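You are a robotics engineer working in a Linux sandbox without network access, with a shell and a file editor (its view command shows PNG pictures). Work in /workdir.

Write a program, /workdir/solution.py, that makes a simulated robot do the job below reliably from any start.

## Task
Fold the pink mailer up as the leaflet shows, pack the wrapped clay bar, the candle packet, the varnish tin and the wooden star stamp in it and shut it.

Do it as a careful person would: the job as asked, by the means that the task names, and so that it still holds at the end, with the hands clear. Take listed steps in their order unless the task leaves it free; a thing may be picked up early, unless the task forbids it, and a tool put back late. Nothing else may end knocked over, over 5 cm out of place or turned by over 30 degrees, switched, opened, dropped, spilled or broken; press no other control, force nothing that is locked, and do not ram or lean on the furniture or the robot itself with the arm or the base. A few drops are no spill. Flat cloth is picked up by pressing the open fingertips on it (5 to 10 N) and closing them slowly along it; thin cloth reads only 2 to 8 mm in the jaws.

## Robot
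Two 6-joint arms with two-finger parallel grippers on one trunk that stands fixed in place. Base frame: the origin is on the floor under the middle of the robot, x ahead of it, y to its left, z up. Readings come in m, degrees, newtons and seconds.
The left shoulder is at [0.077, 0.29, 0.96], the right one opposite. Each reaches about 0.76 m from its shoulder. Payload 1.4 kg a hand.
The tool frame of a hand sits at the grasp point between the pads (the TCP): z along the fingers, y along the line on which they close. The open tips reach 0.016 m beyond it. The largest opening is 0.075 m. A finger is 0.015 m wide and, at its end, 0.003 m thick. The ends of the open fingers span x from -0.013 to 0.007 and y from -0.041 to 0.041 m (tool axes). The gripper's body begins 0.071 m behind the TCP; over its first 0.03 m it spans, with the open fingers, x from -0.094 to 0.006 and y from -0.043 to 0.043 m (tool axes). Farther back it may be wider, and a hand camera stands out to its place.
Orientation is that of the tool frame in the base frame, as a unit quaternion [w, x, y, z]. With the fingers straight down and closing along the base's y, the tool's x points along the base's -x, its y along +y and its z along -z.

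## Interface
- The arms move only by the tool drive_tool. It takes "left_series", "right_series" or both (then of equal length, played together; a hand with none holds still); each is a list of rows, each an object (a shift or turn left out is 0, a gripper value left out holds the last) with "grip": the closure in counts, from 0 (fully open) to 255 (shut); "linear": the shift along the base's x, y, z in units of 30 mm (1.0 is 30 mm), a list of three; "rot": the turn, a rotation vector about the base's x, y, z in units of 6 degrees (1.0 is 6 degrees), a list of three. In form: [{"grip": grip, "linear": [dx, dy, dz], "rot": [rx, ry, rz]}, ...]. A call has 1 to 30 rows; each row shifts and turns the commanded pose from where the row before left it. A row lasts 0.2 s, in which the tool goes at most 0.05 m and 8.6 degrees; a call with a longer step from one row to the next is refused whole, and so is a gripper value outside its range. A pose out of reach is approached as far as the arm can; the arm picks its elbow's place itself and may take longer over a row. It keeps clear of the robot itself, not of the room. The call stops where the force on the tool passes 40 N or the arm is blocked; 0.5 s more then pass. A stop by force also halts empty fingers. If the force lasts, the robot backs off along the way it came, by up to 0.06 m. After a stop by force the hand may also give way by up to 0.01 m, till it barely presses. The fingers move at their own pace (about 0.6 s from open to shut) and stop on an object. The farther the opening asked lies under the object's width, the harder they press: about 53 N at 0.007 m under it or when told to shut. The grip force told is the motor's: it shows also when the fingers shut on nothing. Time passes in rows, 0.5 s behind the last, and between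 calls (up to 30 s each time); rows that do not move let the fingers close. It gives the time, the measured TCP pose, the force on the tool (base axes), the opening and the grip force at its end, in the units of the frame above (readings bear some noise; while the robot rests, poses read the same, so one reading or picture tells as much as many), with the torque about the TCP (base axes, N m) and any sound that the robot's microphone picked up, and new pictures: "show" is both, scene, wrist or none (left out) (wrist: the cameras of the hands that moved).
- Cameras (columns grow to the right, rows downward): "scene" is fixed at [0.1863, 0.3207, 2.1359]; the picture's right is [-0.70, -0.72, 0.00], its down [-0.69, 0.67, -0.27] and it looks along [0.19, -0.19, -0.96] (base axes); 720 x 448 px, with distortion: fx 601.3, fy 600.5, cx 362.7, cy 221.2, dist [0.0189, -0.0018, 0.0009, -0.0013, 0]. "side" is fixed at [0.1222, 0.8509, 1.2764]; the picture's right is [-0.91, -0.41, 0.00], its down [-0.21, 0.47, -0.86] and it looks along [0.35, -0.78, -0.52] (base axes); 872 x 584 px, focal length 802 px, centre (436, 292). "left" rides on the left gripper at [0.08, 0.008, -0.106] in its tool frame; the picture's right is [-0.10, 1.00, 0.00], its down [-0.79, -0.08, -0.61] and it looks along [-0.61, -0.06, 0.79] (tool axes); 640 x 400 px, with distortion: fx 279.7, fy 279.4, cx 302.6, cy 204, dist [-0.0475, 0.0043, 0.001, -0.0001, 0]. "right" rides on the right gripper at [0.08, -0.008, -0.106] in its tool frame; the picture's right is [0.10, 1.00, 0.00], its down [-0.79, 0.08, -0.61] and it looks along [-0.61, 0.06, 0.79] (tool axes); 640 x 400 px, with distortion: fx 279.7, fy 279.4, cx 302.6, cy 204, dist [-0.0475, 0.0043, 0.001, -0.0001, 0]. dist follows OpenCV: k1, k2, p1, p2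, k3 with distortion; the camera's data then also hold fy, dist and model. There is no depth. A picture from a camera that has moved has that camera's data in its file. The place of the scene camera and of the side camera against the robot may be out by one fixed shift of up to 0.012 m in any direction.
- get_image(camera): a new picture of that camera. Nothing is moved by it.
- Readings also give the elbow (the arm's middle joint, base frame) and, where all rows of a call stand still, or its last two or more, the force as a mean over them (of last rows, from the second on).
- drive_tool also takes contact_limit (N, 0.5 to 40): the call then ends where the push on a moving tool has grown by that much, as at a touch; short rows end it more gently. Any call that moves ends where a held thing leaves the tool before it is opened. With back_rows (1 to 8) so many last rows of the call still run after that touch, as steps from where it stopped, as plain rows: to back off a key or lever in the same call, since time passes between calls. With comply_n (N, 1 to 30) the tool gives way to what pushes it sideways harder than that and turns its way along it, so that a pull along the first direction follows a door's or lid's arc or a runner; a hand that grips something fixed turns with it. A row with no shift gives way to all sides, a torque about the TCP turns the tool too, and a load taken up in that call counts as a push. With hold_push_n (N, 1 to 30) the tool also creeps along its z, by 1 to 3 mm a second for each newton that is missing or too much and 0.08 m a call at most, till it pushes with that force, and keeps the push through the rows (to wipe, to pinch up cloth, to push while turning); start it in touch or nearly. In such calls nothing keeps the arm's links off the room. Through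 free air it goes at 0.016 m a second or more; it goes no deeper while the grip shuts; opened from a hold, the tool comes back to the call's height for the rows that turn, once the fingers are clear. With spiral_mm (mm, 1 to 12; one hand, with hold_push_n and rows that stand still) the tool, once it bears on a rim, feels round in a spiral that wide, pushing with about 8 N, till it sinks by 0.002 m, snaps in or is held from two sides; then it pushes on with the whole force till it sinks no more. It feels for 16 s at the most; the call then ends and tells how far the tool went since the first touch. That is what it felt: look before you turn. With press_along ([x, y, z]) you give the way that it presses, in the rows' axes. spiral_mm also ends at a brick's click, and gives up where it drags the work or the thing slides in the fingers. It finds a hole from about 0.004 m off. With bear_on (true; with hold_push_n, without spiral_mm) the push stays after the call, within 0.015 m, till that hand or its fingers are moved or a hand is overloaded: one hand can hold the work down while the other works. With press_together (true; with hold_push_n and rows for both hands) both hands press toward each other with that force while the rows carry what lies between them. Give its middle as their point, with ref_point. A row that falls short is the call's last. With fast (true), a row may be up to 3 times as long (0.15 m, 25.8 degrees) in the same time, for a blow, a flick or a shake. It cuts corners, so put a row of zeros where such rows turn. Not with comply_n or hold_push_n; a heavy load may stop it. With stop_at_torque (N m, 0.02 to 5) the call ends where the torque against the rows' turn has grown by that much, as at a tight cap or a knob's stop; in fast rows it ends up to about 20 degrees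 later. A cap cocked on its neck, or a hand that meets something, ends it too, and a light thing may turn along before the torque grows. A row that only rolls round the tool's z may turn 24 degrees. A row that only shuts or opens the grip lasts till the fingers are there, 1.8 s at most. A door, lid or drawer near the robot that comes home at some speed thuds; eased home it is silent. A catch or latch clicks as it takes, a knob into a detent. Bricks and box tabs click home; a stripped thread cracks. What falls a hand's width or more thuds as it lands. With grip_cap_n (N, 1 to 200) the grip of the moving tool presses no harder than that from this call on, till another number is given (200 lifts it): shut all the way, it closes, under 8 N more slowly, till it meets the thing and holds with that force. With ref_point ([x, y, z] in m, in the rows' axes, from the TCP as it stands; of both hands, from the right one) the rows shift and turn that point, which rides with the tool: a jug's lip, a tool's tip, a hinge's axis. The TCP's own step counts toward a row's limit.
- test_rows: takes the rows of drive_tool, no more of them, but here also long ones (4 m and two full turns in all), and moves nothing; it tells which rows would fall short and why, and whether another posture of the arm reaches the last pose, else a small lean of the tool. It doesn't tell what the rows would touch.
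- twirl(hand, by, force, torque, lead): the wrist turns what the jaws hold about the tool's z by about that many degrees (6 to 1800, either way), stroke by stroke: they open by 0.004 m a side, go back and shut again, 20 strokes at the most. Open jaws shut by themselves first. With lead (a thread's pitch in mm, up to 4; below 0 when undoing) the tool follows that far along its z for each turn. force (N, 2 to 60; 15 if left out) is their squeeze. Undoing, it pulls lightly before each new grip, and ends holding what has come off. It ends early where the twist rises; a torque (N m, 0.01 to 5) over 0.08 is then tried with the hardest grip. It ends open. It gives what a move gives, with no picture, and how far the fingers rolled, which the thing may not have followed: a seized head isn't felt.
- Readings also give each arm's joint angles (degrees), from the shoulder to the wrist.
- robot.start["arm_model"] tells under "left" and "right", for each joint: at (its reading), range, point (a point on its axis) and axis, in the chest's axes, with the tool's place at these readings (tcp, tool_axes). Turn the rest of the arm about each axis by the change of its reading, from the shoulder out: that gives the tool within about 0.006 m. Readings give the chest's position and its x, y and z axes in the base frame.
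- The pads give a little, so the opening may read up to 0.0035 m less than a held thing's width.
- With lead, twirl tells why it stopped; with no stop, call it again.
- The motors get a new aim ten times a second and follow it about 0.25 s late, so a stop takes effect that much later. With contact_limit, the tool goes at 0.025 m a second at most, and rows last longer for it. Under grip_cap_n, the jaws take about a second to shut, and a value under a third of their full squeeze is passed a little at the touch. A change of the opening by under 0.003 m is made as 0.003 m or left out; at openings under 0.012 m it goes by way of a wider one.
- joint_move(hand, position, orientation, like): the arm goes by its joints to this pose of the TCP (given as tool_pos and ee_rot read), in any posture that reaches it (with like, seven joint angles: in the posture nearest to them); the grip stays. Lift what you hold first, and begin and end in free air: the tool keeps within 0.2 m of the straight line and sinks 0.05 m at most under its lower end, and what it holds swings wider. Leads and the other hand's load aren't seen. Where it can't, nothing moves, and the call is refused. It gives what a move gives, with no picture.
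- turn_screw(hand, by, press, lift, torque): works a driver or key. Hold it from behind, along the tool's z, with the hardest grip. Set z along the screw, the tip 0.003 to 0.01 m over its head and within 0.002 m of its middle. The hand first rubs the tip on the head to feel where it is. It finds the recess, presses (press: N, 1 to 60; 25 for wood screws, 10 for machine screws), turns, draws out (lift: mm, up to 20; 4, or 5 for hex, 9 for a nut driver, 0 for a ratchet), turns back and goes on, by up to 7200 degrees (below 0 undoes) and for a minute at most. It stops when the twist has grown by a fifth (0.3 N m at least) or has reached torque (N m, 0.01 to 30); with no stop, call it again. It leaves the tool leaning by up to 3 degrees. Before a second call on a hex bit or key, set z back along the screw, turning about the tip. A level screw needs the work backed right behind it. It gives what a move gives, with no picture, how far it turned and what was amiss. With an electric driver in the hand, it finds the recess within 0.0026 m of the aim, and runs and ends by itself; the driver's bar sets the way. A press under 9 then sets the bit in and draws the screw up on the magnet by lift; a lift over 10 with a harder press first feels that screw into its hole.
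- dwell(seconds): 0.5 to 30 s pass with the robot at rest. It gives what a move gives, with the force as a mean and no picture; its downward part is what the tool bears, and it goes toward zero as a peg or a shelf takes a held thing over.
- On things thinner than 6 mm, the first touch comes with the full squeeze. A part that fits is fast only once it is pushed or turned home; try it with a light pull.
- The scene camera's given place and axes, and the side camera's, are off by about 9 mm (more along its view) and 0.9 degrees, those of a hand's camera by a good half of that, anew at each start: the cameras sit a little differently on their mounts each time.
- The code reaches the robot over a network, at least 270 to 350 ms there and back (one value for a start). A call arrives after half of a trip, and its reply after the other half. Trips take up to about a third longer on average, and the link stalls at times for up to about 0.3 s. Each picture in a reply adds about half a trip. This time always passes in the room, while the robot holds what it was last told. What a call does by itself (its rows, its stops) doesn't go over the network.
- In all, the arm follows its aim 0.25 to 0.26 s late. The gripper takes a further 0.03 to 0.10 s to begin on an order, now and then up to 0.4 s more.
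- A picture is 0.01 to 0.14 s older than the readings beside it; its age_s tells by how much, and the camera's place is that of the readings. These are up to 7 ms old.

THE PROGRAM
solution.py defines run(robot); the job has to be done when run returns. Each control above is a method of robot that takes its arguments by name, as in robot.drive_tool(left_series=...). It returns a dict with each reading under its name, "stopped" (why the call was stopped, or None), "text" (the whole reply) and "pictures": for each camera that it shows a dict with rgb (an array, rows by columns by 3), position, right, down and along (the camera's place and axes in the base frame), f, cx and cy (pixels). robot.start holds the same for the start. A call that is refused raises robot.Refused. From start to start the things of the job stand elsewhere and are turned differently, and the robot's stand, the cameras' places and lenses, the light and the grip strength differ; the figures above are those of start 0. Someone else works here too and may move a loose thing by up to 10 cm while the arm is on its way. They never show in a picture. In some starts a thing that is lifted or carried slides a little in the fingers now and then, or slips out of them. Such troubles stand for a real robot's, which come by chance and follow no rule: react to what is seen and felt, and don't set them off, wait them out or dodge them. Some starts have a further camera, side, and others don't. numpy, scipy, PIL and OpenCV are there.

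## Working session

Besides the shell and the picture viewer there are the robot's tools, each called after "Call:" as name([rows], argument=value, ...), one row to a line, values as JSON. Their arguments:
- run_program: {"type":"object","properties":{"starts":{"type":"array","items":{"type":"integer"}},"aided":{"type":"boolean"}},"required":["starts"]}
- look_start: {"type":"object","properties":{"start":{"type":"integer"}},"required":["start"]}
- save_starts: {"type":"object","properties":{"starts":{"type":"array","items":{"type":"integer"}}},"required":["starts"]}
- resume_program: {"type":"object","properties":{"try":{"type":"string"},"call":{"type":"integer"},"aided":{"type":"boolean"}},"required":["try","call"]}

Start 0 reads:
clock: 0.0
left_tool_pos: [0.3068, 0.1243, 0.9527]
left_ee_rot: [-0.001, 0.005, 1.0, -0.008]
left_ft_force: [-0.2, 0.1, -1.1]
left_torque: [0.03, -0.01, -0.02]
left_width: 0.0749
left_grasp_force: 0.0
left_joint angles: [30.8, 14.8, 0.0, 94.1, 70.8, 89.2, 30.3]
left_elbow: [0.1349, 0.2551, 1.2151]
right_tool_pos: [0.2574, -0.0893, 0.9985]
right_ee_rot: [0.001, -0.006, 1.0, 0.001]
right_ft_force: [0.0, 0.1, 0.9]
right_torque: [-0.02, -0.03, -0.01]
right_width: 0.0749
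right_grasp_force: 0.1
right_joint angles: [41.2, 10.6, 0.0, 88.7, 80.5, 90.0, 40.5]
right_elbow: [0.1109, -0.255, 1.2188]
chest position: [-0.0001, 0.0, 0.9601]
chest axes: [[1.0, -0.0002, 0.0], [0.0002, 1.0, 0.0], [0.0, 0.0, 1.0]]
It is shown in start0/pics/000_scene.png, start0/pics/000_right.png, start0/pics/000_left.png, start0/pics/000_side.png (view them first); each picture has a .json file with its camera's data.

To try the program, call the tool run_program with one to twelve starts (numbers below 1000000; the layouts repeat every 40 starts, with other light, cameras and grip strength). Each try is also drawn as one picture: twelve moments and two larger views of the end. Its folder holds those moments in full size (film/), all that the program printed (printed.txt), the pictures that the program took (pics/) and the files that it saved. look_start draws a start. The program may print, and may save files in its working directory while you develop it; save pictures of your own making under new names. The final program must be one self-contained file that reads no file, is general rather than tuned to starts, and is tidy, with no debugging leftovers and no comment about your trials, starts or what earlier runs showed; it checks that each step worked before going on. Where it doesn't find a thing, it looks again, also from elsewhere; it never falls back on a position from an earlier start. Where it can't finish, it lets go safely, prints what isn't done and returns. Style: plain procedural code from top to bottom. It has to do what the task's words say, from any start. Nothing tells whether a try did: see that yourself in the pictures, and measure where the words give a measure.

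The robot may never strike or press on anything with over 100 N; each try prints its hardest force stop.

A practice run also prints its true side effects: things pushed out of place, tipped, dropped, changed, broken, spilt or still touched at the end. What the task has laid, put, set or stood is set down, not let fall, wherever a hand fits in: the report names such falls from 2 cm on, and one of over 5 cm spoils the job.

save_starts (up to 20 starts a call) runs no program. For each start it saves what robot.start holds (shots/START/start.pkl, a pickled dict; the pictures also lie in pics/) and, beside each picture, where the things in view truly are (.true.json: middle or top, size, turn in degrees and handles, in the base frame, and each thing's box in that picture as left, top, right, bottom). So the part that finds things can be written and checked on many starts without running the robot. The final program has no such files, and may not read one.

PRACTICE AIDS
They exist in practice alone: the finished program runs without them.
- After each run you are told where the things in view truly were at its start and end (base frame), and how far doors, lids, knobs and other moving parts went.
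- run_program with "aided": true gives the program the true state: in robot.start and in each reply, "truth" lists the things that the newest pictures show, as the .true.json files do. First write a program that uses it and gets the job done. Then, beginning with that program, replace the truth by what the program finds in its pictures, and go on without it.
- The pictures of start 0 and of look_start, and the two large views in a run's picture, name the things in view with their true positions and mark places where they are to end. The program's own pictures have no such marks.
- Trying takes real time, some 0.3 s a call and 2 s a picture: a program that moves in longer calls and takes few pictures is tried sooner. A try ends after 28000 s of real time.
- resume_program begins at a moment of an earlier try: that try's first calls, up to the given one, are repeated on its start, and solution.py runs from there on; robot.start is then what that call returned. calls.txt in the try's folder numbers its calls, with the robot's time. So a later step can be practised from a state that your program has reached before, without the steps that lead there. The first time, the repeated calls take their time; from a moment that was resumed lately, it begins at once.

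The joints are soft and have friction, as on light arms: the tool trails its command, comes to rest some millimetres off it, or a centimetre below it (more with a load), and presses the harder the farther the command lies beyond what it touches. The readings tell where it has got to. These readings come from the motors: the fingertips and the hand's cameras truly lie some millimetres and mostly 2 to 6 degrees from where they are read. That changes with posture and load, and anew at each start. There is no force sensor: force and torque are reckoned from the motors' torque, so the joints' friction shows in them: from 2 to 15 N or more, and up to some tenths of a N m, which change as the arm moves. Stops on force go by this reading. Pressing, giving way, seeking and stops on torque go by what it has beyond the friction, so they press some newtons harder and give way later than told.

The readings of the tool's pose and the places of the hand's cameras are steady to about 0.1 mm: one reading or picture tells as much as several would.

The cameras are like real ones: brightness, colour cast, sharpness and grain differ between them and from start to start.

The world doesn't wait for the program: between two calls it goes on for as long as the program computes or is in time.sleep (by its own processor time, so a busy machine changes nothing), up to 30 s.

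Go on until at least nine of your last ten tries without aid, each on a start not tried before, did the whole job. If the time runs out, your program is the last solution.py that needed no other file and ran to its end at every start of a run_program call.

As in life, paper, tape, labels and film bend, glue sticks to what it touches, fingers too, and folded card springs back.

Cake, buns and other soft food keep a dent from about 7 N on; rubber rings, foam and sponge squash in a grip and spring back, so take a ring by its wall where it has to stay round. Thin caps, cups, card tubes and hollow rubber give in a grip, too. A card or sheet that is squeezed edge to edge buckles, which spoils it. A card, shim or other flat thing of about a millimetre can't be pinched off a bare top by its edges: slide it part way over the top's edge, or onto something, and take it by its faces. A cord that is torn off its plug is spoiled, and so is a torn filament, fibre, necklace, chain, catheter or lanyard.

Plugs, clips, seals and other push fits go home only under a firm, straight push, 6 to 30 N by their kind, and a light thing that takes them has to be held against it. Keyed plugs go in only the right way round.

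```bash
cd /workdir; ls -laR . | head -60; cat start0/pics/*.json; nproc; free -g; python3 -c "import numpy, scipy, cv2, PIL; print(numpy.__version__, scipy.__version__, cv2.__version__, PIL.__version__)"; python3 --version
```

```text
.:
total 16
drwxr-xr-x  4 agent agent 4096 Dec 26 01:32 .
drwxr-xr-x 22 root  root  4096 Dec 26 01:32 ..
drwxr-xr-x  2 agent agent 4096 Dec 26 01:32 pics
drwxr-xr-x  3 agent agent 4096 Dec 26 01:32 start0

./pics:
total 8
drwxr-xr-x 2 agent agent 4096 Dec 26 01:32 .
drwxr-xr-x 4 agent agent 4096 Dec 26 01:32 ..

./start0:
total 12
drwxr-xr-x 3 agent agent 4096 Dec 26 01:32 .
drwxr-xr-x 4 agent agent 4096 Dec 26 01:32 ..
drwxr-xr-x 2 agent agent 4096 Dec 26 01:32 pics

./start0/pics:
total 1988
drwxr-xr-x 2 agent agent   4096 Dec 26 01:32 .
drwxr-xr-x 3 agent agent   4096 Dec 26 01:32 ..
-rw-r--r-- 1 agent agent    276 Jan  1  1970 000_left.json
-rw-r--r-- 1 agent agent 381877 Jan  1  1970 000_left.png
-rw-r--r-- 1 agent agent    276 Jan  1  1970 000_right.json
-rw-r--r-- 1 agent agent 414725 Jan  1  1970 000_right.png
-rw-r--r-- 1 agent agent    276 Jan  1  1970 000_scene.json
-rw-r--r-- 1 agent agent 439449 Jan  1  1970 000_scene.png
-rw-r--r-- 1 agent agent    199 Jan  1  1970 000_side.json
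-rw-r--r-- 1 agent agent 765690 Jan  1  1970 000_side.png
{"position": [0.228, 0.1347, 1.0589], "right": [0.1082, 0.9941, -0.0136], "down": [0.7873, -0.0774, 0.6117], "along": [0.607, -0.0769, -0.7909], "f": 279.7, "cx": 302.6, "cy": 204.0, "fy": 279.4, "dist": [-0.0475, 0.0043, 0.001, -0.0001, 0], "model": "radial", "age_s": 0.086}{"position": [0.1773, -0.0981, 1.1036], "right": [-0.1086, 0.9941, 0.003], "down": [0.7847, 0.0839, 0.6142], "along": [0.6103, 0.0691, -0.7892], "f": 279.7, "cx": 302.6, "cy": 204.0, "fy": 279.4, "dist": [-0.0475, 0.0043, 0.001, -0.0001, 0], "model": "radial", "age_s": 0.111}{"position": [0.1863, 0.3207, 2.1359], "right": [-0.6973, -0.7167, 0.0], "down": [-0.691, 0.6723, -0.2657], "along": [0.1905, -0.1853, -0.964], "f": 601.3, "cx": 362.7, "cy": 221.2, "fy": 600.5, "dist": [0.0189, -0.0018, 0.0009, -0.0013, 0], "model": "radial", "age_s": 0.112}{"position": [0.1222, 0.8509, 1.2764], "right": [-0.9126, -0.4089, 0.0], "down": [-0.2118, 0.4726, -0.8554], "along": [0.3498, -0.7806, -0.5179], "f": 802.3, "cx": 436.0, "cy": 292.0, "age_s": 0.095}2
               total        used        free      shared  buff/cache   available
Mem:               3           0           3           0           0           3
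Swap:              0           0           0
2.3.5 1.16.1 4.12.0 12.3.0
Python 3.13.15
```

View /workdir/start0/pics/000_scene.png

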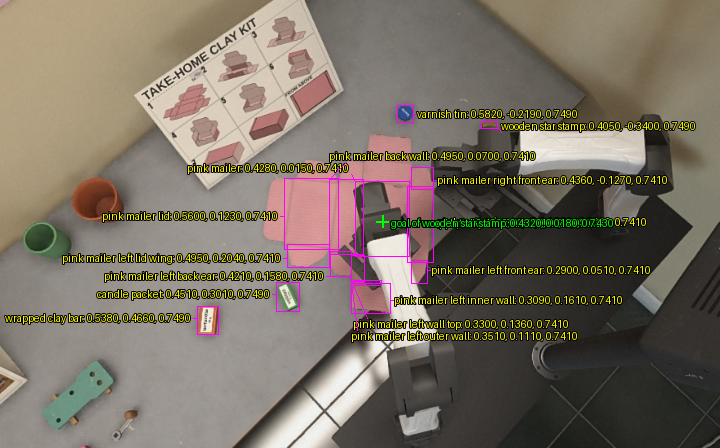

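View /workdir/start0/pics/000_side.png

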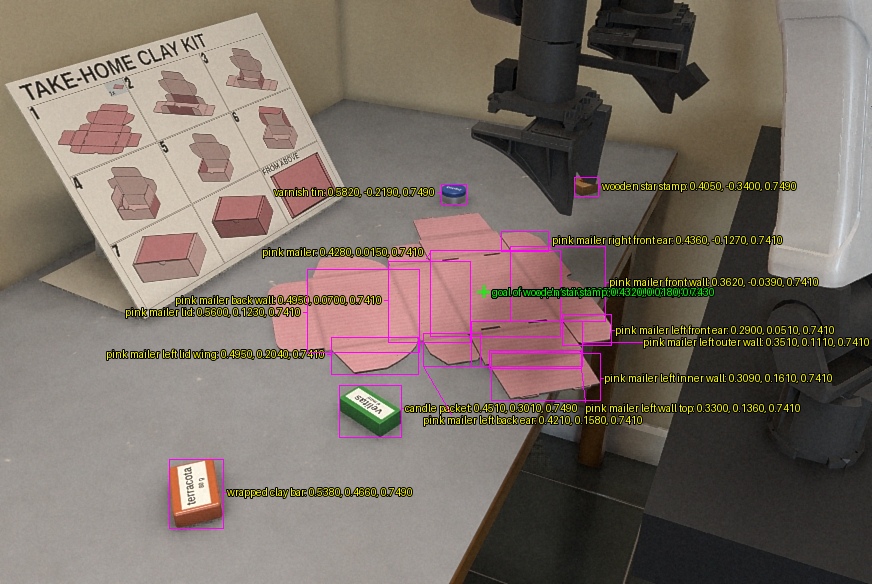

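View /workdir/start0/pics/000_left.png

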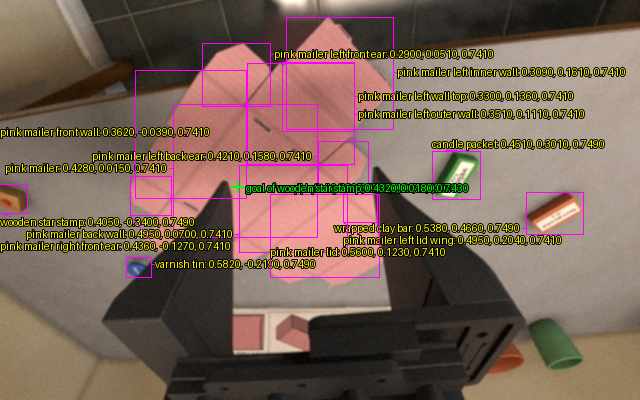

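View /workdir/start0/pics/000_right.png

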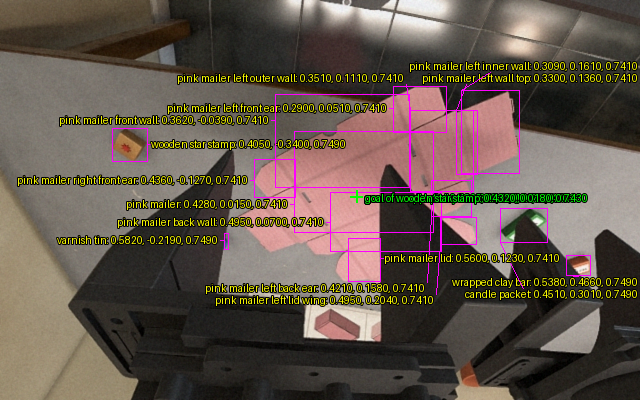

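Call:
save_starts(starts=[0,1,2,3,4,5,6,7,8,9,10,11,12,13,14,15,16,17,18,19])

```text
shots/0: start.pkl, pics/000_scene.true.json, pics/000_right.true.json, pics/000_left.true.json, pics/000_side.true.json
shots/1: start.pkl, pics/000_scene.true.json, pics/000_right.true.json, pics/000_left.true.json, pics/000_side.true.json
shots/2: start.pkl, pics/000_scene.true.json, pics/000_right.true.json, pics/000_left.true.json, pics/000_side.true.json
shots/3: start.pkl, pics/000_scene.true.json, pics/000_right.true.json, pics/000_left.true.json, pics/000_side.true.json
shots/4: start.pkl, pics/000_scene.true.json, pics/000_right.true.json, pics/000_left.true.json, pics/000_side.true.json
shots/5: start.pkl, pics/000_scene.true.json, pics/000_right.true.json, pics/000_left.true.json, pics/000_side.true.json
shots/6: start.pkl, pics/000_scene.true.json, pics/000_right.true.json, pics/000_left.true.json, pics/000_side.true.json
shots/7: start.pkl, pics/000_scene.true.json, pics/000_right.true.json, pics/000_left.true.json, pics/000_side.true.json
shots/8: start.pkl, pics/000_scene.true.json, pics/000_right.true.json, pics/000_left.true.json, pics/000_side.true.json
shots/9: start.pkl, pics/000_scene.true.json, pics/000_right.true.json, pics/000_left.true.json, pics/000_side.true.json
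shots/10: start.pkl, pics/000_scene.true.json, pics/000_right.true.json, pics/000_left.true.json, pics/000_side.true.json
shots/11: start.pkl, pics/000_scene.true.json, pics/000_right.true.json, pics/000_left.true.json, pics/000_side.true.json
shots/12: start.pkl, pics/000_scene.true.json, pics/000_right.true.json, pics/000_left.true.json, pics/000_side.true.json
shots/13: start.pkl, pics/000_scene.true.json, pics/000_right.true.json, pics/000_left.true.json, pics/000_side.true.json
shots/14: start.pkl, pics/000_scene.true.json, pics/000_right.true.json, pics/000_left.true.json, pics/000_side.true.json
shots/15: start.pkl, pics/000_scene.true.json, pics/000_right.true.json, pics/000_left.true.json, pics/000_side.true.json
shots/16: start.pkl, pics/000_scene.true.json, pics/000_right.true.json, pics/000_left.true.json, pics/000_side.true.json
shots/17: start.pkl, pics/000_scene.true.json, pics/000_right.true.json, pics/000_left.true.json, pics/000_side.true.json
shots/18: start.pkl, pics/000_scene.true.json, pics/000_right.true.json, pics/000_left.true.json, pics/000_side.true.json
shots/19: start.pkl, pics/000_scene.true.json, pics/000_right.true.json, pics/000_left.true.json, pics/000_side.true.json
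```

Call:
save_starts(starts=[20,21,22,23,24,25,26,27,28,29,30,31,32,33,34,35,36,37,38,39])

```text
shots/20: start.pkl, pics/000_scene.true.json, pics/000_right.true.json, pics/000_left.true.json, pics/000_side.true.json
shots/21: start.pkl, pics/000_scene.true.json, pics/000_right.true.json, pics/000_left.true.json, pics/000_side.true.json
shots/22: start.pkl, pics/000_scene.true.json, pics/000_right.true.json, pics/000_left.true.json, pics/000_side.true.json
shots/23: start.pkl, pics/000_scene.true.json, pics/000_right.true.json, pics/000_left.true.json, pics/000_side.true.json
shots/24: start.pkl, pics/000_scene.true.json, pics/000_right.true.json, pics/000_left.true.json, pics/000_side.true.json
shots/25: start.pkl, pics/000_scene.true.json, pics/000_right.true.json, pics/000_left.true.json, pics/000_side.true.json
shots/26: start.pkl, pics/000_scene.true.json, pics/000_right.true.json, pics/000_left.true.json, pics/000_side.true.json
shots/27: start.pkl, pics/000_scene.true.json, pics/000_right.true.json, pics/000_left.true.json, pics/000_side.true.json
shots/28: start.pkl, pics/000_scene.true.json, pics/000_right.true.json, pics/000_left.true.json, pics/000_side.true.json
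shots/29: start.pkl, pics/000_scene.true.json, pics/000_right.true.json, pics/000_left.true.json, pics/000_side.true.json
shots/30: start.pkl, pics/000_scene.true.json, pics/000_right.true.json, pics/000_left.true.json, pics/000_side.true.json
shots/31: start.pkl, pics/000_scene.true.json, pics/000_right.true.json, pics/000_left.true.json, pics/000_side.true.json
shots/32: start.pkl, pics/000_scene.true.json, pics/000_right.true.json, pics/000_left.true.json, pics/000_side.true.json
shots/33: start.pkl, pics/000_scene.true.json, pics/000_right.true.json, pics/000_left.true.json, pics/000_side.true.json
shots/34: start.pkl, pics/000_scene.true.json, pics/000_right.true.json, pics/000_left.true.json, pics/000_side.true.json
shots/35: start.pkl, pics/000_scene.true.json, pics/000_right.true.json, pics/000_left.true.json, pics/000_side.true.json
shots/36: start.pkl, pics/000_scene.true.json, pics/000_right.true.json, pics/000_left.true.json, pics/000_side.true.json
shots/37: start.pkl, pics/000_scene.true.json, pics/000_right.true.json, pics/000_left.true.json, pics/000_side.true.json
shots/38: start.pkl, pics/000_scene.true.json, pics/000_right.true.json, pics/000_left.true.json, pics/000_side.true.json
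shots/39: start.pkl, pics/000_scene.true.json, pics/000_right.true.json, pics/000_left.true.json, pics/000_side.true.json
```

```bash
cd /workdir; ls -R shots/0; cat shots/0/pics/000_scene.true.json; echo; python3 -c "
import pickle
s=pickle.load(open('shots/0/start.pkl','rb'))
for k,v in s.items():
    if k=='pictures':
        for c,p in v.items(): print(c,{a:(b if a!='rgb' else b.shape) for a,b in p.items()})
    else: print(k,':',v)
"
```

```text
shots/0:
pics
start.pkl

shots/0/pics:
000_left.json
000_left.png
000_left.true.json
000_right.json
000_right.png
000_right.true.json
000_scene.json
000_scene.png
000_scene.true.json
000_side.json
000_side.png
000_side.true.json
{"time_s": 0.0, "things": [{"name": "pink mailer", "centre": [0.428, 0.015, 0.741], "size": [0.186, 0.113, 0.003], "yaw": -51.0, "tilt": 0, "foot_top_z": [0.74, 0.743], "box": [355, 181, 409, 256]}, {"name": "wrapped clay bar", "centre": [0.538, 0.466, 0.749], "size": [0.062, 0.04, 0.018], "yaw": -46.0, "tilt": 0, "foot_top_z": [0.74, 0.758], "box": [197, 306, 218, 334]}, {"name": "pink mailer inside", "top": [0.432, 0.018, 0.743], "size": [0.142, 0.086], "yaw": -51.0}, {"name": "candle packet", "centre": [0.451, 0.301, 0.749], "size": [0.06, 0.03, 0.018], "yaw": -18.0, "tilt": 0, "foot_top_z": [0.74, 0.758], "box": [276, 282, 299, 311]}, {"name": "varnish tin", "centre": [0.582, -0.219, 0.749], "size": [0.039, 0.039, 0.019], "yaw": -3.0, "tilt": 0, "foot_top_z": [0.74, 0.759], "box": [397, 105, 413, 122]}, {"name": "wooden star stamp", "centre": [0.405, -0.34, 0.749], "size": [0.034, 0.034, 0.018], "yaw": -125.0, "tilt": 0, "foot_top_z": [0.74, 0.758], "box": [481, 121, 497, 128]}, {"name": "pink mailer left wall top", "centre": [0.33, 0.136, 0.741], "moves": "turns", "axis": [0.77, 0.63, 0.0], "pivot":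 [0.332, 0.133, 0.741], "now": 0.0, "shut_open": [90.0, 0.0], "box": [353, 280, 381, 285]}, {"name": "pink mailer left inner wall", "centre": [0.309, 0.161, 0.741], "handles": [[0.296, 0.178, 0.741]], "moves": "turns", "axis": [0.77, 0.63, 0.0], "pivot": [0.328, 0.139, 0.741], "now": 0.0, "shut_open": [90.0, 0.0], "box": [351, 283, 390, 313]}, {"name": "pink mailer left outer wall", "centre": [0.351, 0.111, 0.741], "moves": "turns", "axis": [0.77, 0.63, 0.0], "pivot": [0.369, 0.088, 0.741], "now": -0.0, "shut_open": [90.0, 0.0], "box": [351, 255, 364, 281]}, {"name": "pink mailer left front ear", "centre": [0.29, 0.051, 0.741], "handles": [[0.281, 0.068, 0.741]], "moves": "turns", "axis": [0.77, 0.63, 0.0], "pivot": [0.304, 0.03, 0.741], "now": -0.0, "shut_open": [90.0, 0.0], "box": [411, 260, 427, 283]}, {"name": "pink mailer left back ear", "centre": [0.421, 0.158, 0.741], "handles": [[0.406, 0.171, 0.741]], "moves": "turns", "axis": [0.77, 0.63, 0.0], "pivot": [0.439, 0.14, 0.741], "now": 0.0, "shut_open": [90.0, 0.0], "box": [330, 251, 351, 276]}, {"name": "pink mailer front wall", "centre": [0.362, -0.039, 0.741], "moves": "turns", "axis": [-0.63, 0.77, 0.0], "pivot": [0.385, -0.02, 0.741], "now": 0.0, "shut_open": [90.0, 0.0], "box": [407, 186, 433, 262]}, {"name": "pink mailer back wall", "centre": [0.495, 0.07, 0.741], "moves": "turns", "axis": [0.63, -0.77, 0.0], "pivot": [0.472, 0.051, 0.741], "now": -0.0, "shut_open": [90.0, 0.0], "box": [329, 179, 363, 254]}, {"name": "pink mailer left lid wing", "centre": [0.495, 0.204, 0.741], "handles": [[0.492, 0.227, 0.741]], "moves": "turns", "axis": [0.77, 0.63, 0.0], "pivot": [0.507, 0.186, 0.741], "now": 0.0, "shut_open": [90.0, 0.0], "box": [287, 244, 329, 267]}, {"name": "pink mailer right front ear", "centre": [0.436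, -0.127, 0.741], "handles": [[0.451, -0.14, 0.741]], "moves": "turns", "axis": [-0.77, -0.63, 0.0], "pivot": [0.418, -0.109, 0.741], "now": -0.0, "shut_open": [90.0, 0.0], "box": [411, 167, 433, 189]}, {"name": "pink mailer lid", "centre": [0.56, 0.123, 0.741], "moves": "turns", "axis": [0.63, -0.77, 0.0], "pivot": [0.518, 0.088, 0.741], "now": -0.0, "shut_open": [90.0, 0.0], "box": [284, 178, 338, 249]}]}
stopped : None
text : clock: 0.0
left_tool_pos: [0.3068, 0.1243, 0.9527]
left_ee_rot: [-0.001, 0.005, 1.0, -0.008]
left_ft_force: [-0.2, 0.1, -1.1]
left_torque: [0.03, -0.01, -0.02]
left_width: 0.0749
left_grasp_force: 0.0
left_joint angles: [30.8, 14.8, 0.0, 94.1, 70.8, 89.2, 30.3]
left_elbow: [0.1349, 0.2551, 1.2151]
right_tool_pos: [0.2574, -0.0893, 0.9985]
right_ee_rot: [0.001, -0.006, 1.0, 0.001]
right_ft_force: [0.0, 0.1, 0.9]
right_torque: [-0.02, -0.03, -0.01]
right_width: 0.0749
right_grasp_force: 0.1
right_joint angles: [41.2, 10.6, 0.0, 88.7, 80.5, 90.0, 40.5]
right_elbow: [0.1109, -0.255, 1.2188]
chest position: [-0.0001, 0.0, 0.9601]
chest axes: [[1.0, -0.0002, 0.0], [0.0002, 1.0, 0.0], [0.0, 0.0, 1.0]]
clock : 0.0
left_tool_pos : [0.3068, 0.1243, 0.9527]
left_ee_rot : [-0.001, 0.005, 1.0, -0.008]
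left_ft_force : [-0.2, 0.1, -1.1]
left_torque : [0.03, -0.01, -0.02]
left_width : 0.0749
left_grasp_force : 0.0
left_joint angles : [30.8, 14.8, 0.0, 94.1, 70.8, 89.2, 30.3]
left_elbow : [0.1349, 0.2551, 1.2151]
right_tool_pos : [0.2574, -0.0893, 0.9985]
right_ee_rot : [0.001, -0.006, 1.0, 0.001]
right_ft_force : [0.0, 0.1, 0.9]
right_torque : [-0.02, -0.03, -0.01]
right_width : 0.0749
right_grasp_force : 0.1
right_joint angles : [41.2, 10.6, 0.0, 88.7, 80.5, 90.0, 40.5]
right_elbow : [0.1109, -0.255, 1.2188]
chest position : [-0.0001, 0.0, 0.9601]
chest axes : [[1.0, -0.0002, 0.0], [0.0002, 1.0, 0.0], [0.0, 0.0, 1.0]]
scene {'position': array([0.1863, 0.3207, 2.1359]), 'right': array([-0.6973, -0.7167,  0.    ]), 'down': array([-0.691 ,  0.6723, -0.2657]), 'along': array([ 0.1905, -0.1853, -0.964 ]), 'f': 601.3, 'cx': 362.7, 'cy': 221.2, 'fy': 600.5, 'dist': array([ 0.0189, -0.0018,  0.0009, -0.0013,  0.    ]), 'model': 'radial', 'age_s': 0.112, 'rgb': (448, 720, 3)}
right {'position': array([ 0.1773, -0.0981,  1.1036]), 'right': array([-0.1086,  0.9941,  0.003 ]), 'down': array([0.7847, 0.0839, 0.6142]), 'along': array([ 0.6103,  0.0691, -0.7892]), 'f': 279.7, 'cx': 302.6, 'cy': 204.0, 'fy': 279.4, 'dist': array([-0.0475,  0.0043,  0.001 , -0.0001,  0.    ]), 'model': 'radial', 'age_s': 0.111, 'rgb': (400, 640, 3)}
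left {'position': array([0.228 , 0.1347, 1.0589]), 'right': array([ 0.1082,  0.9941, -0.0136]), 'down': array([ 0.7873, -0.0774,  0.6117]), 'along': array([ 0.607 , -0.0769, -0.7909]), 'f': 279.7, 'cx': 302.6, 'cy': 204.0, 'fy': 279.4, 'dist': array([-0.0475,  0.0043,  0.001 , -0.0001,  0.    ]), 'model': 'radial', 'age_s': 0.086, 'rgb': (400, 640, 3)}
side {'position': array([0.1222, 0.8509, 1.2764]), 'right': array([-0.9126, -0.4089,  0.    ]), 'down': array([-0.2118,  0.4726, -0.8554]), 'along': array([ 0.3498, -0.7806, -0.5179]), 'f': 802.3, 'cx': 436.0, 'cy': 292.0, 'age_s': 0.095, 'rgb': (584, 872, 3)}
arm_model : {'left': {'at': [30.81, 14.75, 0.0, 94.07, 70.81, 89.22, 30.27], 'range': [[-148.0, 173.0], [-88.0, 118.0], [0.0, 0.0], [2.0, 175.0], [-88.0, 88.0], [2.0, 178.0], [-118.0, 118.0]], 'point': [[0.06, 0.3, -0.0409], [0.0772, 0.2897, 0.0], [0.0772, 0.2897, 0.0], [0.1349, 0.2553, 0.2553], [0.3507, 0.1266, 0.233], [0.3851, 0.1062, 0.1593], [0.3511, 0.1259, 0.1237]], 'axis': [[0.0, 0.0, -1.0], [0.5121, 0.8589, 0.0], [0.0, 0.0, 0.0], [0.5121, 0.8589, 0.0], [0.5121, 0.8589, 0.0], [0.8589, -0.5121, 0.0064], [0.0015, 0.015, 0.9999]], 'slides': [False, False, False, False, False, False, False], 'tcp': [0.3069, 0.1243, -0.0072], 'tool_axes': [[-1.0, 0.0093, 0.0014], [0.0093, 0.9998, -0.015], [-0.0015, -0.015, -0.9999]]}, 'right': {'at': [41.23, 10.6, 0.0, 88.71, 80.51, 90.02, 40.51], 'range': [[-148.0, 173.0], [-88.0, 118.0], [0.0, 0.0], [2.0, 175.0], [-88.0, 88.0], [2.0, 178.0], [-118.0, 118.0]], 'point': [[0.06, -0.3, -0.0409], [0.075, -0.2868, 0.0], [0.075, -0.2868, 0.0], [0.1116, -0.2548, 0.2595], [0.3007, -0.089, 0.2791], [0.3306, -0.0628, 0.2052], [0.301, -0.0888, 0.1698]], 'axis': [[0.0, 0.0, 1.0], [-0.6591, 0.752, 0.0], [0.0, 0.0, 0.0], [-0.6591, 0.752, 0.0],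 [-0.6591, 0.752, 0.0], [-0.752, -0.6591, -0.0031], [0.0026, 0.0018, -1.0]], 'slides': [False, False, False, False, False, False, False], 'tcp': [0.2573, -0.0891, 0.0386], 'tool_axes': [[-0.9999, -0.0126, -0.0026], [-0.0126, 0.9999, 0.0018], [0.0026, 0.0018, -1.0]]}}
```

```bash
cd /workdir; mkdir -p tmp; python3 -c "
import cv2, numpy as np
im=cv2.imread('shots/0/pics/000_side.png')
c=im[0:320,0:360]
cv2.imwrite('tmp/a.png',cv2.resize(c,None,fx=4,fy=4,interpolation=cv2.INTER_CUBIC))
c=im[180:420,250:640]
cv2.imwrite('tmp/b.png',cv2.resize(c,None,fx=3.5,fy=3.5,interpolation=cv2.INTER_CUBIC))
"
python3 - <<'E'
import json,glob,pickle
for s in range(40):
    T={}
    for f in glob.glob(f'/workdir/shots/{s}/pics/*.true.json'):
        for t in json.load(open(f))['things']: T[t['name']]=t
    st=pickle.load(open(f'/workdir/shots/{s}/start.pkl','rb'))
    m=T['pink mailer']
    print(s,m['centre'],m['size'],m['yaw'],T['pink mailer inside']['size'],list(st['pictures']),st['chest position'], len(T))
    print('     ',*[(n[:8],T[n]['centre'],T[n]['size'],T[n]['yaw']) if n in T else (n,None) for n in ['wrapped clay bar','candle packet','varnish tin','wooden star stamp']])
E
```

```text
0 [0.428, 0.015, 0.741] [0.186, 0.113, 0.003] -51.0 [0.142, 0.086] ['scene', 'right', 'left', 'side'] [-0.0001, 0.0, 0.9601] 16
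      ('wrapped ', [0.538, 0.466, 0.749], [0.062, 0.04, 0.018], -46.0) ('candle p', [0.451, 0.301, 0.749], [0.06, 0.03, 0.018], -18.0) ('varnish ', [0.582, -0.219, 0.749], [0.039, 0.039, 0.019], -3.0) ('wooden s', [0.405, -0.34, 0.749], [0.034, 0.034, 0.018], -125.0)
1 [0.382, -0.031, 0.741] [0.186, 0.113, 0.003] -111.0 [0.142, 0.086] ['scene', 'right', 'left', 'side'] [0.0001, -0.0, 0.96] 16
      ('wrapped ', [0.3, 0.255, 0.749], [0.062, 0.04, 0.018], -34.0) ('candle p', [0.47, 0.27, 0.749], [0.06, 0.03, 0.018], -3.0) ('varnish ', [0.443, -0.276, 0.749], [0.039, 0.039, 0.019], -22.0) ('wooden s', [0.429, -0.359, 0.749], [0.034, 0.034, 0.018], 30.0)
2 [0.474, 0.039, 0.741] [0.186, 0.113, 0.003] -58.0 [0.142, 0.086] ['scene', 'right', 'left', 'side'] [-0.0001, -0.0, 0.9599] 16
      ('wrapped ', [0.413, 0.441, 0.749], [0.062, 0.04, 0.018], 101.0) ('candle p', [0.723, 0.311, 0.749], [0.06, 0.03, 0.018], 90.0) ('varnish ', [0.378, -0.139, 0.749], [0.039, 0.039, 0.019], 5.0) ('wooden s', [0.47, -0.213, 0.749], [0.034, 0.034, 0.018], -57.0)
3 [0.378, -0.062, 0.741] [0.186, 0.113, 0.003] -104.0 [0.142, 0.086] ['scene', 'right', 'left', 'side'] [-0.0001, 0.0002, 0.96] 16
      ('wrapped ', [0.477, 0.336, 0.749], [0.062, 0.04, 0.018], 65.0) ('candle p', [0.522, 0.149, 0.749], [0.06, 0.03, 0.018], -167.0) ('varnish ', [0.474, -0.356, 0.749], [0.039, 0.039, 0.019], 78.0) ('wooden s', [0.252, -0.297, 0.749], [0.034, 0.034, 0.018], 94.0)
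4 [0.41, -0.037, 0.741] [0.186, 0.113, 0.003] 63.0 [0.142, 0.086] ['scene', 'right', 'left', 'side'] [-0.0001, 0.0001, 0.9598] 16
      ('wrapped ', [0.353, 0.265, 0.749], [0.062, 0.04, 0.018], 21.0) ('candle p', [0.61, 0.219, 0.749], [0.06, 0.03, 0.018], 9.0) ('varnish ', [0.341, -0.347, 0.749], [0.039, 0.039, 0.019], -115.0) ('wooden s', [0.435, -0.264, 0.749], [0.034, 0.034, 0.018], -101.0)
5 [0.372, -0.114, 0.741] [0.186, 0.113, 0.003] -120.0 [0.142, 0.086] ['scene', 'right', 'left', 'side'] [-0.0001, 0.0, 0.9599] 16
      ('wrapped ', [0.301, 0.11, 0.749], [0.062, 0.04, 0.018], 110.0) ('candle p', [0.467, 0.191, 0.749], [0.06, 0.03, 0.018], 33.0) ('varnish ', [0.392, -0.406, 0.749], [0.039, 0.039, 0.019], 35.0) ('wooden s', [0.334, -0.505, 0.749], [0.034, 0.034, 0.018], -91.0)
6 [0.388, -0.106, 0.741] [0.186, 0.113, 0.003] 23.0 [0.142, 0.086] ['scene', 'right', 'left', 'side'] [-0.0, 0.0002, 0.9601] 16
      ('wrapped ', [0.363, 0.335, 0.749], [0.062, 0.04, 0.018], -86.0) ('candle p', [0.545, 0.309, 0.749], [0.06, 0.03, 0.018], 72.0) ('varnish ', [0.278, -0.306, 0.749], [0.039, 0.039, 0.019], 33.0) ('wooden s', [0.548, -0.264, 0.749], [0.034, 0.034, 0.018], -162.0)
7 [0.463, -0.025, 0.741] [0.186, 0.113, 0.003] -67.0 [0.142, 0.086] ['scene', 'right', 'left', 'side'] [0.0001, 0.0, 0.96] 16
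      ('wrapped ', [0.423, 0.234, 0.749], [0.062, 0.04, 0.018], -115.0) ('candle p', [0.564, 0.243, 0.749], [0.06, 0.03, 0.018], -63.0) ('varnish ', [0.596, -0.267, 0.749], [0.039, 0.039, 0.019], 80.0) ('wooden s', [0.538, -0.339, 0.749], [0.034, 0.034, 0.018], 146.0)
8 [0.372, -0.091, 0.741] [0.186, 0.113, 0.003] -84.0 [0.142, 0.086] ['scene', 'right', 'left', 'side'] [-0.0001, 0.0001, 0.9599] 16
      ('wrapped ', [0.271, 0.173, 0.749], [0.062, 0.04, 0.018], 40.0) ('candle p', [0.559, 0.143, 0.749], [0.06, 0.03, 0.018], -90.0) ('varnish ', [0.474, -0.372, 0.749], [0.039, 0.039, 0.019], 0.0) ('wooden s', [0.4, -0.418, 0.749], [0.034, 0.034, 0.018], -36.0)
9 [0.398, -0.099, 0.741] [0.186, 0.113, 0.003] -6.0 [0.142, 0.086] ['scene', 'right', 'left', 'side'] [0.0002, 0.0001, 0.9598] 16
      ('wrapped ', [0.494, 0.312, 0.749], [0.062, 0.04, 0.018], 29.0) ('candle p', [0.519, 0.442, 0.749], [0.06, 0.03, 0.018], 27.0) ('varnish ', [0.36, -0.276, 0.749], [0.039, 0.039, 0.019], -77.0) ('wooden s', [0.628, -0.272, 0.749], [0.034, 0.034, 0.018], -130.0)
10 [0.449, -0.016, 0.741] [0.186, 0.113, 0.003] 117.0 [0.142, 0.086] ['scene', 'right', 'left', 'side'] [0.0002, 0.0, 0.9601] 16
      ('wrapped ', [0.47, 0.36, 0.749], [0.062, 0.04, 0.018], -136.0) ('candle p', [0.382, 0.271, 0.749], [0.06, 0.03, 0.018], 111.0) ('varnish ', [0.434, -0.398, 0.749], [0.039, 0.039, 0.019], -111.0) ('wooden s', [0.382, -0.253, 0.749], [0.034, 0.034, 0.018], 42.0)
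11 [0.493, -0.138, 0.741] [0.186, 0.113, 0.003] 87.0 [0.142, 0.086] ['scene', 'right', 'left', 'side'] [0.0002, -0.0002, 0.96] 16
      ('wrapped ', [0.379, 0.175, 0.749], [0.062, 0.04, 0.018], 127.0) ('candle p', [0.479, 0.272, 0.749], [0.06, 0.03, 0.018], -157.0) ('varnish ', [0.663, -0.32, 0.749], [0.039, 0.039, 0.019], -81.0) ('wooden s', [0.607, -0.402, 0.749], [0.034, 0.034, 0.018], 90.0)
12 [0.52, -0.119, 0.741] [0.186, 0.113, 0.003] 159.0 [0.142, 0.086] ['scene', 'right', 'left', 'side'] [0.0002, 0.0001, 0.9599] 12
      ('wrapped ', [0.536, 0.085, 0.749], [0.062, 0.04, 0.018], 160.0) ('candle p', [0.701, 0.026, 0.749], [0.06, 0.03, 0.018], -157.0) ('varnish ', [0.576, -0.467, 0.749], [0.039, 0.039, 0.019], -168.0) ('wooden s', [0.723, -0.44, 0.749], [0.034, 0.034, 0.018], -161.0)
13 [0.466, -0.103, 0.741] [0.186, 0.113, 0.003] -84.0 [0.142, 0.086] ['scene', 'right', 'left', 'side'] [0.0002, -0.0, 0.9599] 16
      ('wrapped ', [0.591, 0.197, 0.749], [0.062, 0.04, 0.018], 14.0) ('candle p', [0.428, 0.214, 0.749], [0.06, 0.03, 0.018], 76.0) ('varnish ', [0.506, -0.365, 0.749], [0.039, 0.039, 0.019], 58.0) ('wooden s', [0.551, -0.446, 0.749], [0.034, 0.034, 0.018], -12.0)
14 [0.384, 0.127, 0.741] [0.186, 0.113, 0.003] -173.0 [0.142, 0.086] ['scene', 'right', 'left', 'side'] [-0.0001, -0.0001, 0.9601] 16
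      ('wrapped ', [0.264, 0.26, 0.749], [0.062, 0.04, 0.018], -75.0) ('candle p', [0.317, 0.373, 0.749], [0.06, 0.03, 0.018], 96.0) ('varnish ', [0.326, -0.214, 0.749], [0.039, 0.039, 0.019], -162.0) ('wooden s', [0.247, -0.155, 0.749], [0.034, 0.034, 0.018], -35.0)
15 [0.39, -0.274, 0.741] [0.186, 0.113, 0.003] 24.0 [0.142, 0.086] ['scene', 'right', 'left', 'side'] [0.0002, 0.0, 0.96] 16
      ('wrapped ', [0.324, 0.112, 0.749], [0.062, 0.04, 0.018], 21.0) ('candle p', [0.575, 0.046, 0.749], [0.06, 0.03, 0.018], 67.0) ('varnish ', [0.375, -0.479, 0.749], [0.039, 0.039, 0.019], -137.0) ('wooden s', [0.279, -0.484, 0.749], [0.034, 0.034, 0.018], -40.0)
16 [0.418, -0.123, 0.741] [0.186, 0.113, 0.003] -82.0 [0.142, 0.086] ['scene', 'right', 'left', 'side'] [0.0001, 0.0001, 0.9599] 16
      ('wrapped ', [0.364, 0.184, 0.749], [0.062, 0.04, 0.018], -120.0) ('candle p', [0.508, 0.237, 0.749], [0.06, 0.03, 0.018], -62.0) ('varnish ', [0.553, -0.482, 0.749], [0.039, 0.039, 0.019], 60.0) ('wooden s', [0.491, -0.378, 0.749], [0.034, 0.034, 0.018], -142.0)
17 [0.313, -0.055, 0.741] [0.186, 0.113, 0.003] -79.0 [0.142, 0.086] ['scene', 'right', 'left', 'side'] [-0.0002, -0.0001, 0.9601] 16
      ('wrapped ', [0.426, 0.222, 0.749], [0.062, 0.04, 0.018], -68.0) ('candle p', [0.516, 0.188, 0.749], [0.06, 0.03, 0.018], -52.0) ('varnish ', [0.483, -0.236, 0.749], [0.039, 0.039, 0.019], 69.0) ('wooden s', [0.417, -0.368, 0.749], [0.034, 0.034, 0.018], -144.0)
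18 [0.329, -0.093, 0.741] [0.186, 0.113, 0.003] -121.0 [0.142, 0.086] ['scene', 'right', 'left', 'side'] [-0.0001, 0.0001, 0.9601] 16
      ('wrapped ', [0.485, 0.214, 0.749], [0.062, 0.04, 0.018], 21.0) ('candle p', [0.334, 0.141, 0.749], [0.06, 0.03, 0.018], -89.0) ('varnish ', [0.456, -0.411, 0.749], [0.039, 0.039, 0.019], 22.0) ('wooden s', [0.34, -0.361, 0.749], [0.034, 0.034, 0.018], -55.0)
19 [0.513, -0.039, 0.741] [0.186, 0.113, 0.003] 123.0 [0.142, 0.086] ['scene', 'right', 'left', 'side'] [-0.0, 0.0001, 0.96] 16
      ('wrapped ', [0.367, 0.19, 0.749], [0.062, 0.04, 0.018], 53.0) ('candle p', [0.564, 0.179, 0.749], [0.06, 0.03, 0.018], 4.0) ('varnish ', [0.264, -0.389, 0.749], [0.039, 0.039, 0.019], 164.0) ('wooden s', [0.426, -0.32, 0.749], [0.034, 0.034, 0.018], 180.0)
20 [0.416, -0.089, 0.741] [0.186, 0.113, 0.003] -99.0 [0.142, 0.086] ['scene', 'right', 'left', 'side'] [-0.0, 0.0, 0.96] 16
      ('wrapped ', [0.344, 0.26, 0.749], [0.062, 0.04, 0.018], -151.0) ('candle p', [0.558, 0.123, 0.749], [0.06, 0.03, 0.018], -131.0) ('varnish ', [0.432, -0.368, 0.749], [0.039, 0.039, 0.019], -175.0) ('wooden s', [0.506, -0.332, 0.749], [0.034, 0.034, 0.018], 168.0)
21 [0.429, 0.08, 0.741] [0.186, 0.113, 0.003] 106.0 [0.142, 0.086] ['scene', 'right', 'left', 'side'] [0.0001, -0.0, 0.96] 16
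      ('wrapped ', [0.248, 0.319, 0.749], [0.062, 0.04, 0.018], -41.0) ('candle p', [0.344, 0.371, 0.749], [0.06, 0.03, 0.018], -175.0) ('varnish ', [0.252, -0.403, 0.749], [0.039, 0.039, 0.019], 136.0) ('wooden s', [0.445, -0.278, 0.749], [0.034, 0.034, 0.018], -178.0)
22 [0.428, 0.029, 0.741] [0.186, 0.113, 0.003] -97.0 [0.142, 0.086] ['scene', 'right', 'left', 'side'] [-0.0001, -0.0002, 0.9601] 16
      ('wrapped ', [0.529, 0.364, 0.749], [0.062, 0.04, 0.018], -45.0) ('candle p', [0.503, 0.287, 0.749], [0.06, 0.03, 0.018], -161.0) ('varnish ', [0.566, -0.176, 0.749], [0.039, 0.039, 0.019], 106.0) ('wooden s', [0.494, -0.242, 0.749], [0.034, 0.034, 0.018], 118.0)
23 [0.498, -0.072, 0.741] [0.186, 0.113, 0.003] 0.0 [0.142, 0.086] ['scene', 'right', 'left', 'side'] [-0.0, -0.0001, 0.96] 16
      ('wrapped ', [0.332, 0.279, 0.749], [0.062, 0.04, 0.018], -163.0) ('candle p', [0.566, 0.349, 0.749], [0.06, 0.03, 0.018], -116.0) ('varnish ', [0.495, -0.44, 0.749], [0.039, 0.039, 0.019], 81.0) ('wooden s', [0.436, -0.322, 0.749], [0.034, 0.034, 0.018], -140.0)
24 [0.294, -0.054, 0.741] [0.186, 0.113, 0.003] -72.0 [0.142, 0.086] ['scene', 'right', 'left', 'side'] [0.0, 0.0001, 0.96] 16
      ('wrapped ', [0.468, 0.155, 0.749], [0.062, 0.04, 0.018], 5.0) ('candle p', [0.313, 0.243, 0.749], [0.06, 0.03, 0.018], -18.0) ('varnish ', [0.263, -0.362, 0.749], [0.039, 0.039, 0.019], -39.0) ('wooden s', [0.411, -0.451, 0.749], [0.034, 0.034, 0.018], 145.0)
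25 [0.369, -0.062, 0.741] [0.186, 0.113, 0.003] -17.0 [0.142, 0.086] ['scene', 'right', 'left', 'side'] [0.0, 0.0001, 0.96] 16
      ('wrapped ', [0.212, 0.202, 0.749], [0.062, 0.04, 0.018], -49.0) ('candle p', [0.29, 0.377, 0.749], [0.06, 0.03, 0.018], -154.0) ('varnish ', [0.378, -0.442, 0.749], [0.039, 0.039, 0.019], -126.0) ('wooden s', [0.385, -0.265, 0.749], [0.034, 0.034, 0.018], 66.0)
26 [0.386, -0.062, 0.741] [0.186, 0.113, 0.003] -104.0 [0.142, 0.086] ['scene', 'right', 'left', 'side'] [0.0, 0.0002, 0.9599] 16
      ('wrapped ', [0.35, 0.214, 0.749], [0.062, 0.04, 0.018], -166.0) ('candle p', [0.539, 0.119, 0.749], [0.06, 0.03, 0.018], -176.0) ('varnish ', [0.47, -0.339, 0.749], [0.039, 0.039, 0.019], 107.0) ('wooden s', [0.568, -0.314, 0.749], [0.034, 0.034, 0.018], 101.0)
27 [0.395, -0.176, 0.741] [0.186, 0.113, 0.003] -56.0 [0.142, 0.086] ['scene', 'right', 'left', 'side'] [-0.0001, -0.0001, 0.9599] 16
      ('wrapped ', [0.448, 0.209, 0.749], [0.062, 0.04, 0.018], -82.0) ('candle p', [0.365, 0.207, 0.749], [0.06, 0.03, 0.018], 179.0) ('varnish ', [0.542, -0.438, 0.749], [0.039, 0.039, 0.019], 87.0) ('wooden s', [0.317, -0.49, 0.749], [0.034, 0.034, 0.018], -43.0)
28 [0.454, -0.072, 0.741] [0.186, 0.113, 0.003] 24.0 [0.142, 0.086] ['scene', 'right', 'left', 'side'] [-0.0002, -0.0001, 0.9601] 16
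      ('wrapped ', [0.645, 0.224, 0.749], [0.062, 0.04, 0.018], -123.0) ('candle p', [0.487, 0.376, 0.749], [0.06, 0.03, 0.018], 13.0) ('varnish ', [0.592, -0.219, 0.749], [0.039, 0.039, 0.019], 82.0) ('wooden s', [0.47, -0.333, 0.749], [0.034, 0.034, 0.018], -48.0)
29 [0.264, -0.199, 0.741] [0.186, 0.113, 0.003] -101.0 [0.142, 0.086] ['scene', 'right', 'left', 'side'] [0.0002, -0.0, 0.9599] 16
      ('wrapped ', [0.417, 0.064, 0.749], [0.062, 0.04, 0.018], 51.0) ('candle p', [0.305, 0.114, 0.749], [0.06, 0.03, 0.018], 67.0) ('varnish ', [0.458, -0.477, 0.749], [0.039, 0.039, 0.019], 43.0) ('wooden s', [0.351, -0.401, 0.749], [0.034, 0.034, 0.018], 46.0)
30 [0.462, -0.069, 0.741] [0.186, 0.113, 0.003] 147.0 [0.142, 0.086] ['scene', 'right', 'left', 'side'] [0.0001, -0.0001, 0.96] 16
      ('wrapped ', [0.428, 0.216, 0.749], [0.062, 0.04, 0.018], -23.0) ('candle p', [0.339, 0.2, 0.749], [0.06, 0.03, 0.018], 89.0) ('varnish ', [0.665, -0.344, 0.749], [0.039, 0.039, 0.019], 127.0) ('wooden s', [0.427, -0.48, 0.749], [0.034, 0.034, 0.018], -126.0)
31 [0.474, -0.033, 0.741] [0.186, 0.113, 0.003] -122.0 [0.142, 0.086] ['scene', 'right', 'left', 'side'] [-0.0001, -0.0001, 0.9599] 16
      ('wrapped ', [0.362, 0.157, 0.749], [0.062, 0.04, 0.018], -53.0) ('candle p', [0.522, 0.235, 0.749], [0.06, 0.03, 0.018], -115.0) ('varnish ', [0.362, -0.322, 0.749], [0.039, 0.039, 0.019], 34.0) ('wooden s', [0.658, -0.295, 0.749], [0.034, 0.034, 0.018], 22.0)
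32 [0.361, -0.179, 0.741] [0.186, 0.113, 0.003] -6.0 [0.142, 0.086] ['scene', 'right', 'left', 'side'] [0.0001, 0.0, 0.96] 16
      ('wrapped ', [0.277, 0.112, 0.749], [0.062, 0.04, 0.018], 166.0) ('candle p', [0.369, 0.177, 0.749], [0.06, 0.03, 0.018], 19.0) ('varnish ', [0.287, -0.373, 0.749], [0.039, 0.039, 0.019], 93.0) ('wooden s', [0.392, -0.37, 0.749], [0.034, 0.034, 0.018], -113.0)
33 [0.293, -0.08, 0.741] [0.186, 0.113, 0.003] -114.0 [0.142, 0.086] ['scene', 'right', 'left', 'side'] [0.0, 0.0001, 0.96] 16
      ('wrapped ', [0.501, 0.096, 0.749], [0.062, 0.04, 0.018], 178.0) ('candle p', [0.234, 0.137, 0.749], [0.06, 0.03, 0.018], 53.0) ('varnish ', [0.434, -0.481, 0.749], [0.039, 0.039, 0.019], -30.0) ('wooden s', [0.277, -0.452, 0.749], [0.034, 0.034, 0.018], 58.0)
34 [0.398, -0.14, 0.741] [0.186, 0.113, 0.003] 112.0 [0.142, 0.086] ['scene', 'right', 'left', 'side'] [0.0, 0.0001, 0.9601] 16
      ('wrapped ', [0.228, 0.063, 0.749], [0.062, 0.04, 0.018], 17.0) ('candle p', [0.425, 0.251, 0.749], [0.06, 0.03, 0.018], 96.0) ('varnish ', [0.399, -0.43, 0.749], [0.039, 0.039, 0.019], 113.0) ('wooden s', [0.258, -0.416, 0.749], [0.034, 0.034, 0.018], 106.0)
35 [0.473, -0.073, 0.741] [0.186, 0.113, 0.003] 65.0 [0.142, 0.086] ['scene', 'right', 'left', 'side'] [-0.0001, 0.0, 0.96] 16
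      ('wrapped ', [0.616, 0.271, 0.749], [0.062, 0.04, 0.018], -137.0) ('candle p', [0.273, 0.324, 0.749], [0.06, 0.03, 0.018], 36.0) ('varnish ', [0.298, -0.205, 0.749], [0.039, 0.039, 0.019], 93.0) ('wooden s', [0.523, -0.277, 0.749], [0.034, 0.034, 0.018], -75.0)
36 [0.445, 0.007, 0.741] [0.186, 0.113, 0.003] -113.0 [0.142, 0.086] ['scene', 'right', 'left', 'side'] [0.0, -0.0001, 0.96] 16
      ('wrapped ', [0.461, 0.266, 0.749], [0.062, 0.04, 0.018], 21.0) ('candle p', [0.573, 0.275, 0.749], [0.06, 0.03, 0.018], -92.0) ('varnish ', [0.458, -0.342, 0.749], [0.039, 0.039, 0.019], -175.0) ('wooden s', [0.537, -0.373, 0.749], [0.034, 0.034, 0.018], -170.0)
37 [0.352, 0.04, 0.741] [0.186, 0.113, 0.003] -115.0 [0.142, 0.086] ['scene', 'right', 'left', 'side'] [0.0, 0.0001, 0.96] 16
      ('wrapped ', [0.574, 0.283, 0.749], [0.062, 0.04, 0.018], -67.0) ('candle p', [0.55, 0.152, 0.749], [0.06, 0.03, 0.018], -158.0) ('varnish ', [0.555, -0.248, 0.749], [0.039, 0.039, 0.019], -145.0) ('wooden s', [0.378, -0.251, 0.749], [0.034, 0.034, 0.018], 18.0)
38 [0.467, -0.057, 0.741] [0.186, 0.113, 0.003] 180.0 [0.142, 0.086] ['scene', 'right', 'left', 'side'] [0.0, -0.0, 0.96] 16
      ('wrapped ', [0.369, 0.179, 0.749], [0.062, 0.04, 0.018], -84.0) ('candle p', [0.451, 0.111, 0.749], [0.06, 0.03, 0.018], 16.0) ('varnish ', [0.54, -0.389, 0.749], [0.039, 0.039, 0.019], 165.0) ('wooden s', [0.454, -0.382, 0.749], [0.034, 0.034, 0.018], -24.0)
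39 [0.428, -0.127, 0.741] [0.186, 0.113, 0.003] -116.0 [0.142, 0.086] ['scene', 'right', 'left', 'side'] [-0.0001, 0.0, 0.96] 16
      ('wrapped ', [0.478, 0.19, 0.749], [0.062, 0.04, 0.018], 25.0) ('candle p', [0.674, 0.135, 0.749], [0.06, 0.03, 0.018], 34.0) ('varnish ', [0.369, -0.522, 0.749], [0.039, 0.039, 0.019], -155.0) ('wooden s', [0.514, -0.424, 0.749], [0.034, 0.034, 0.018], -38.0)
```

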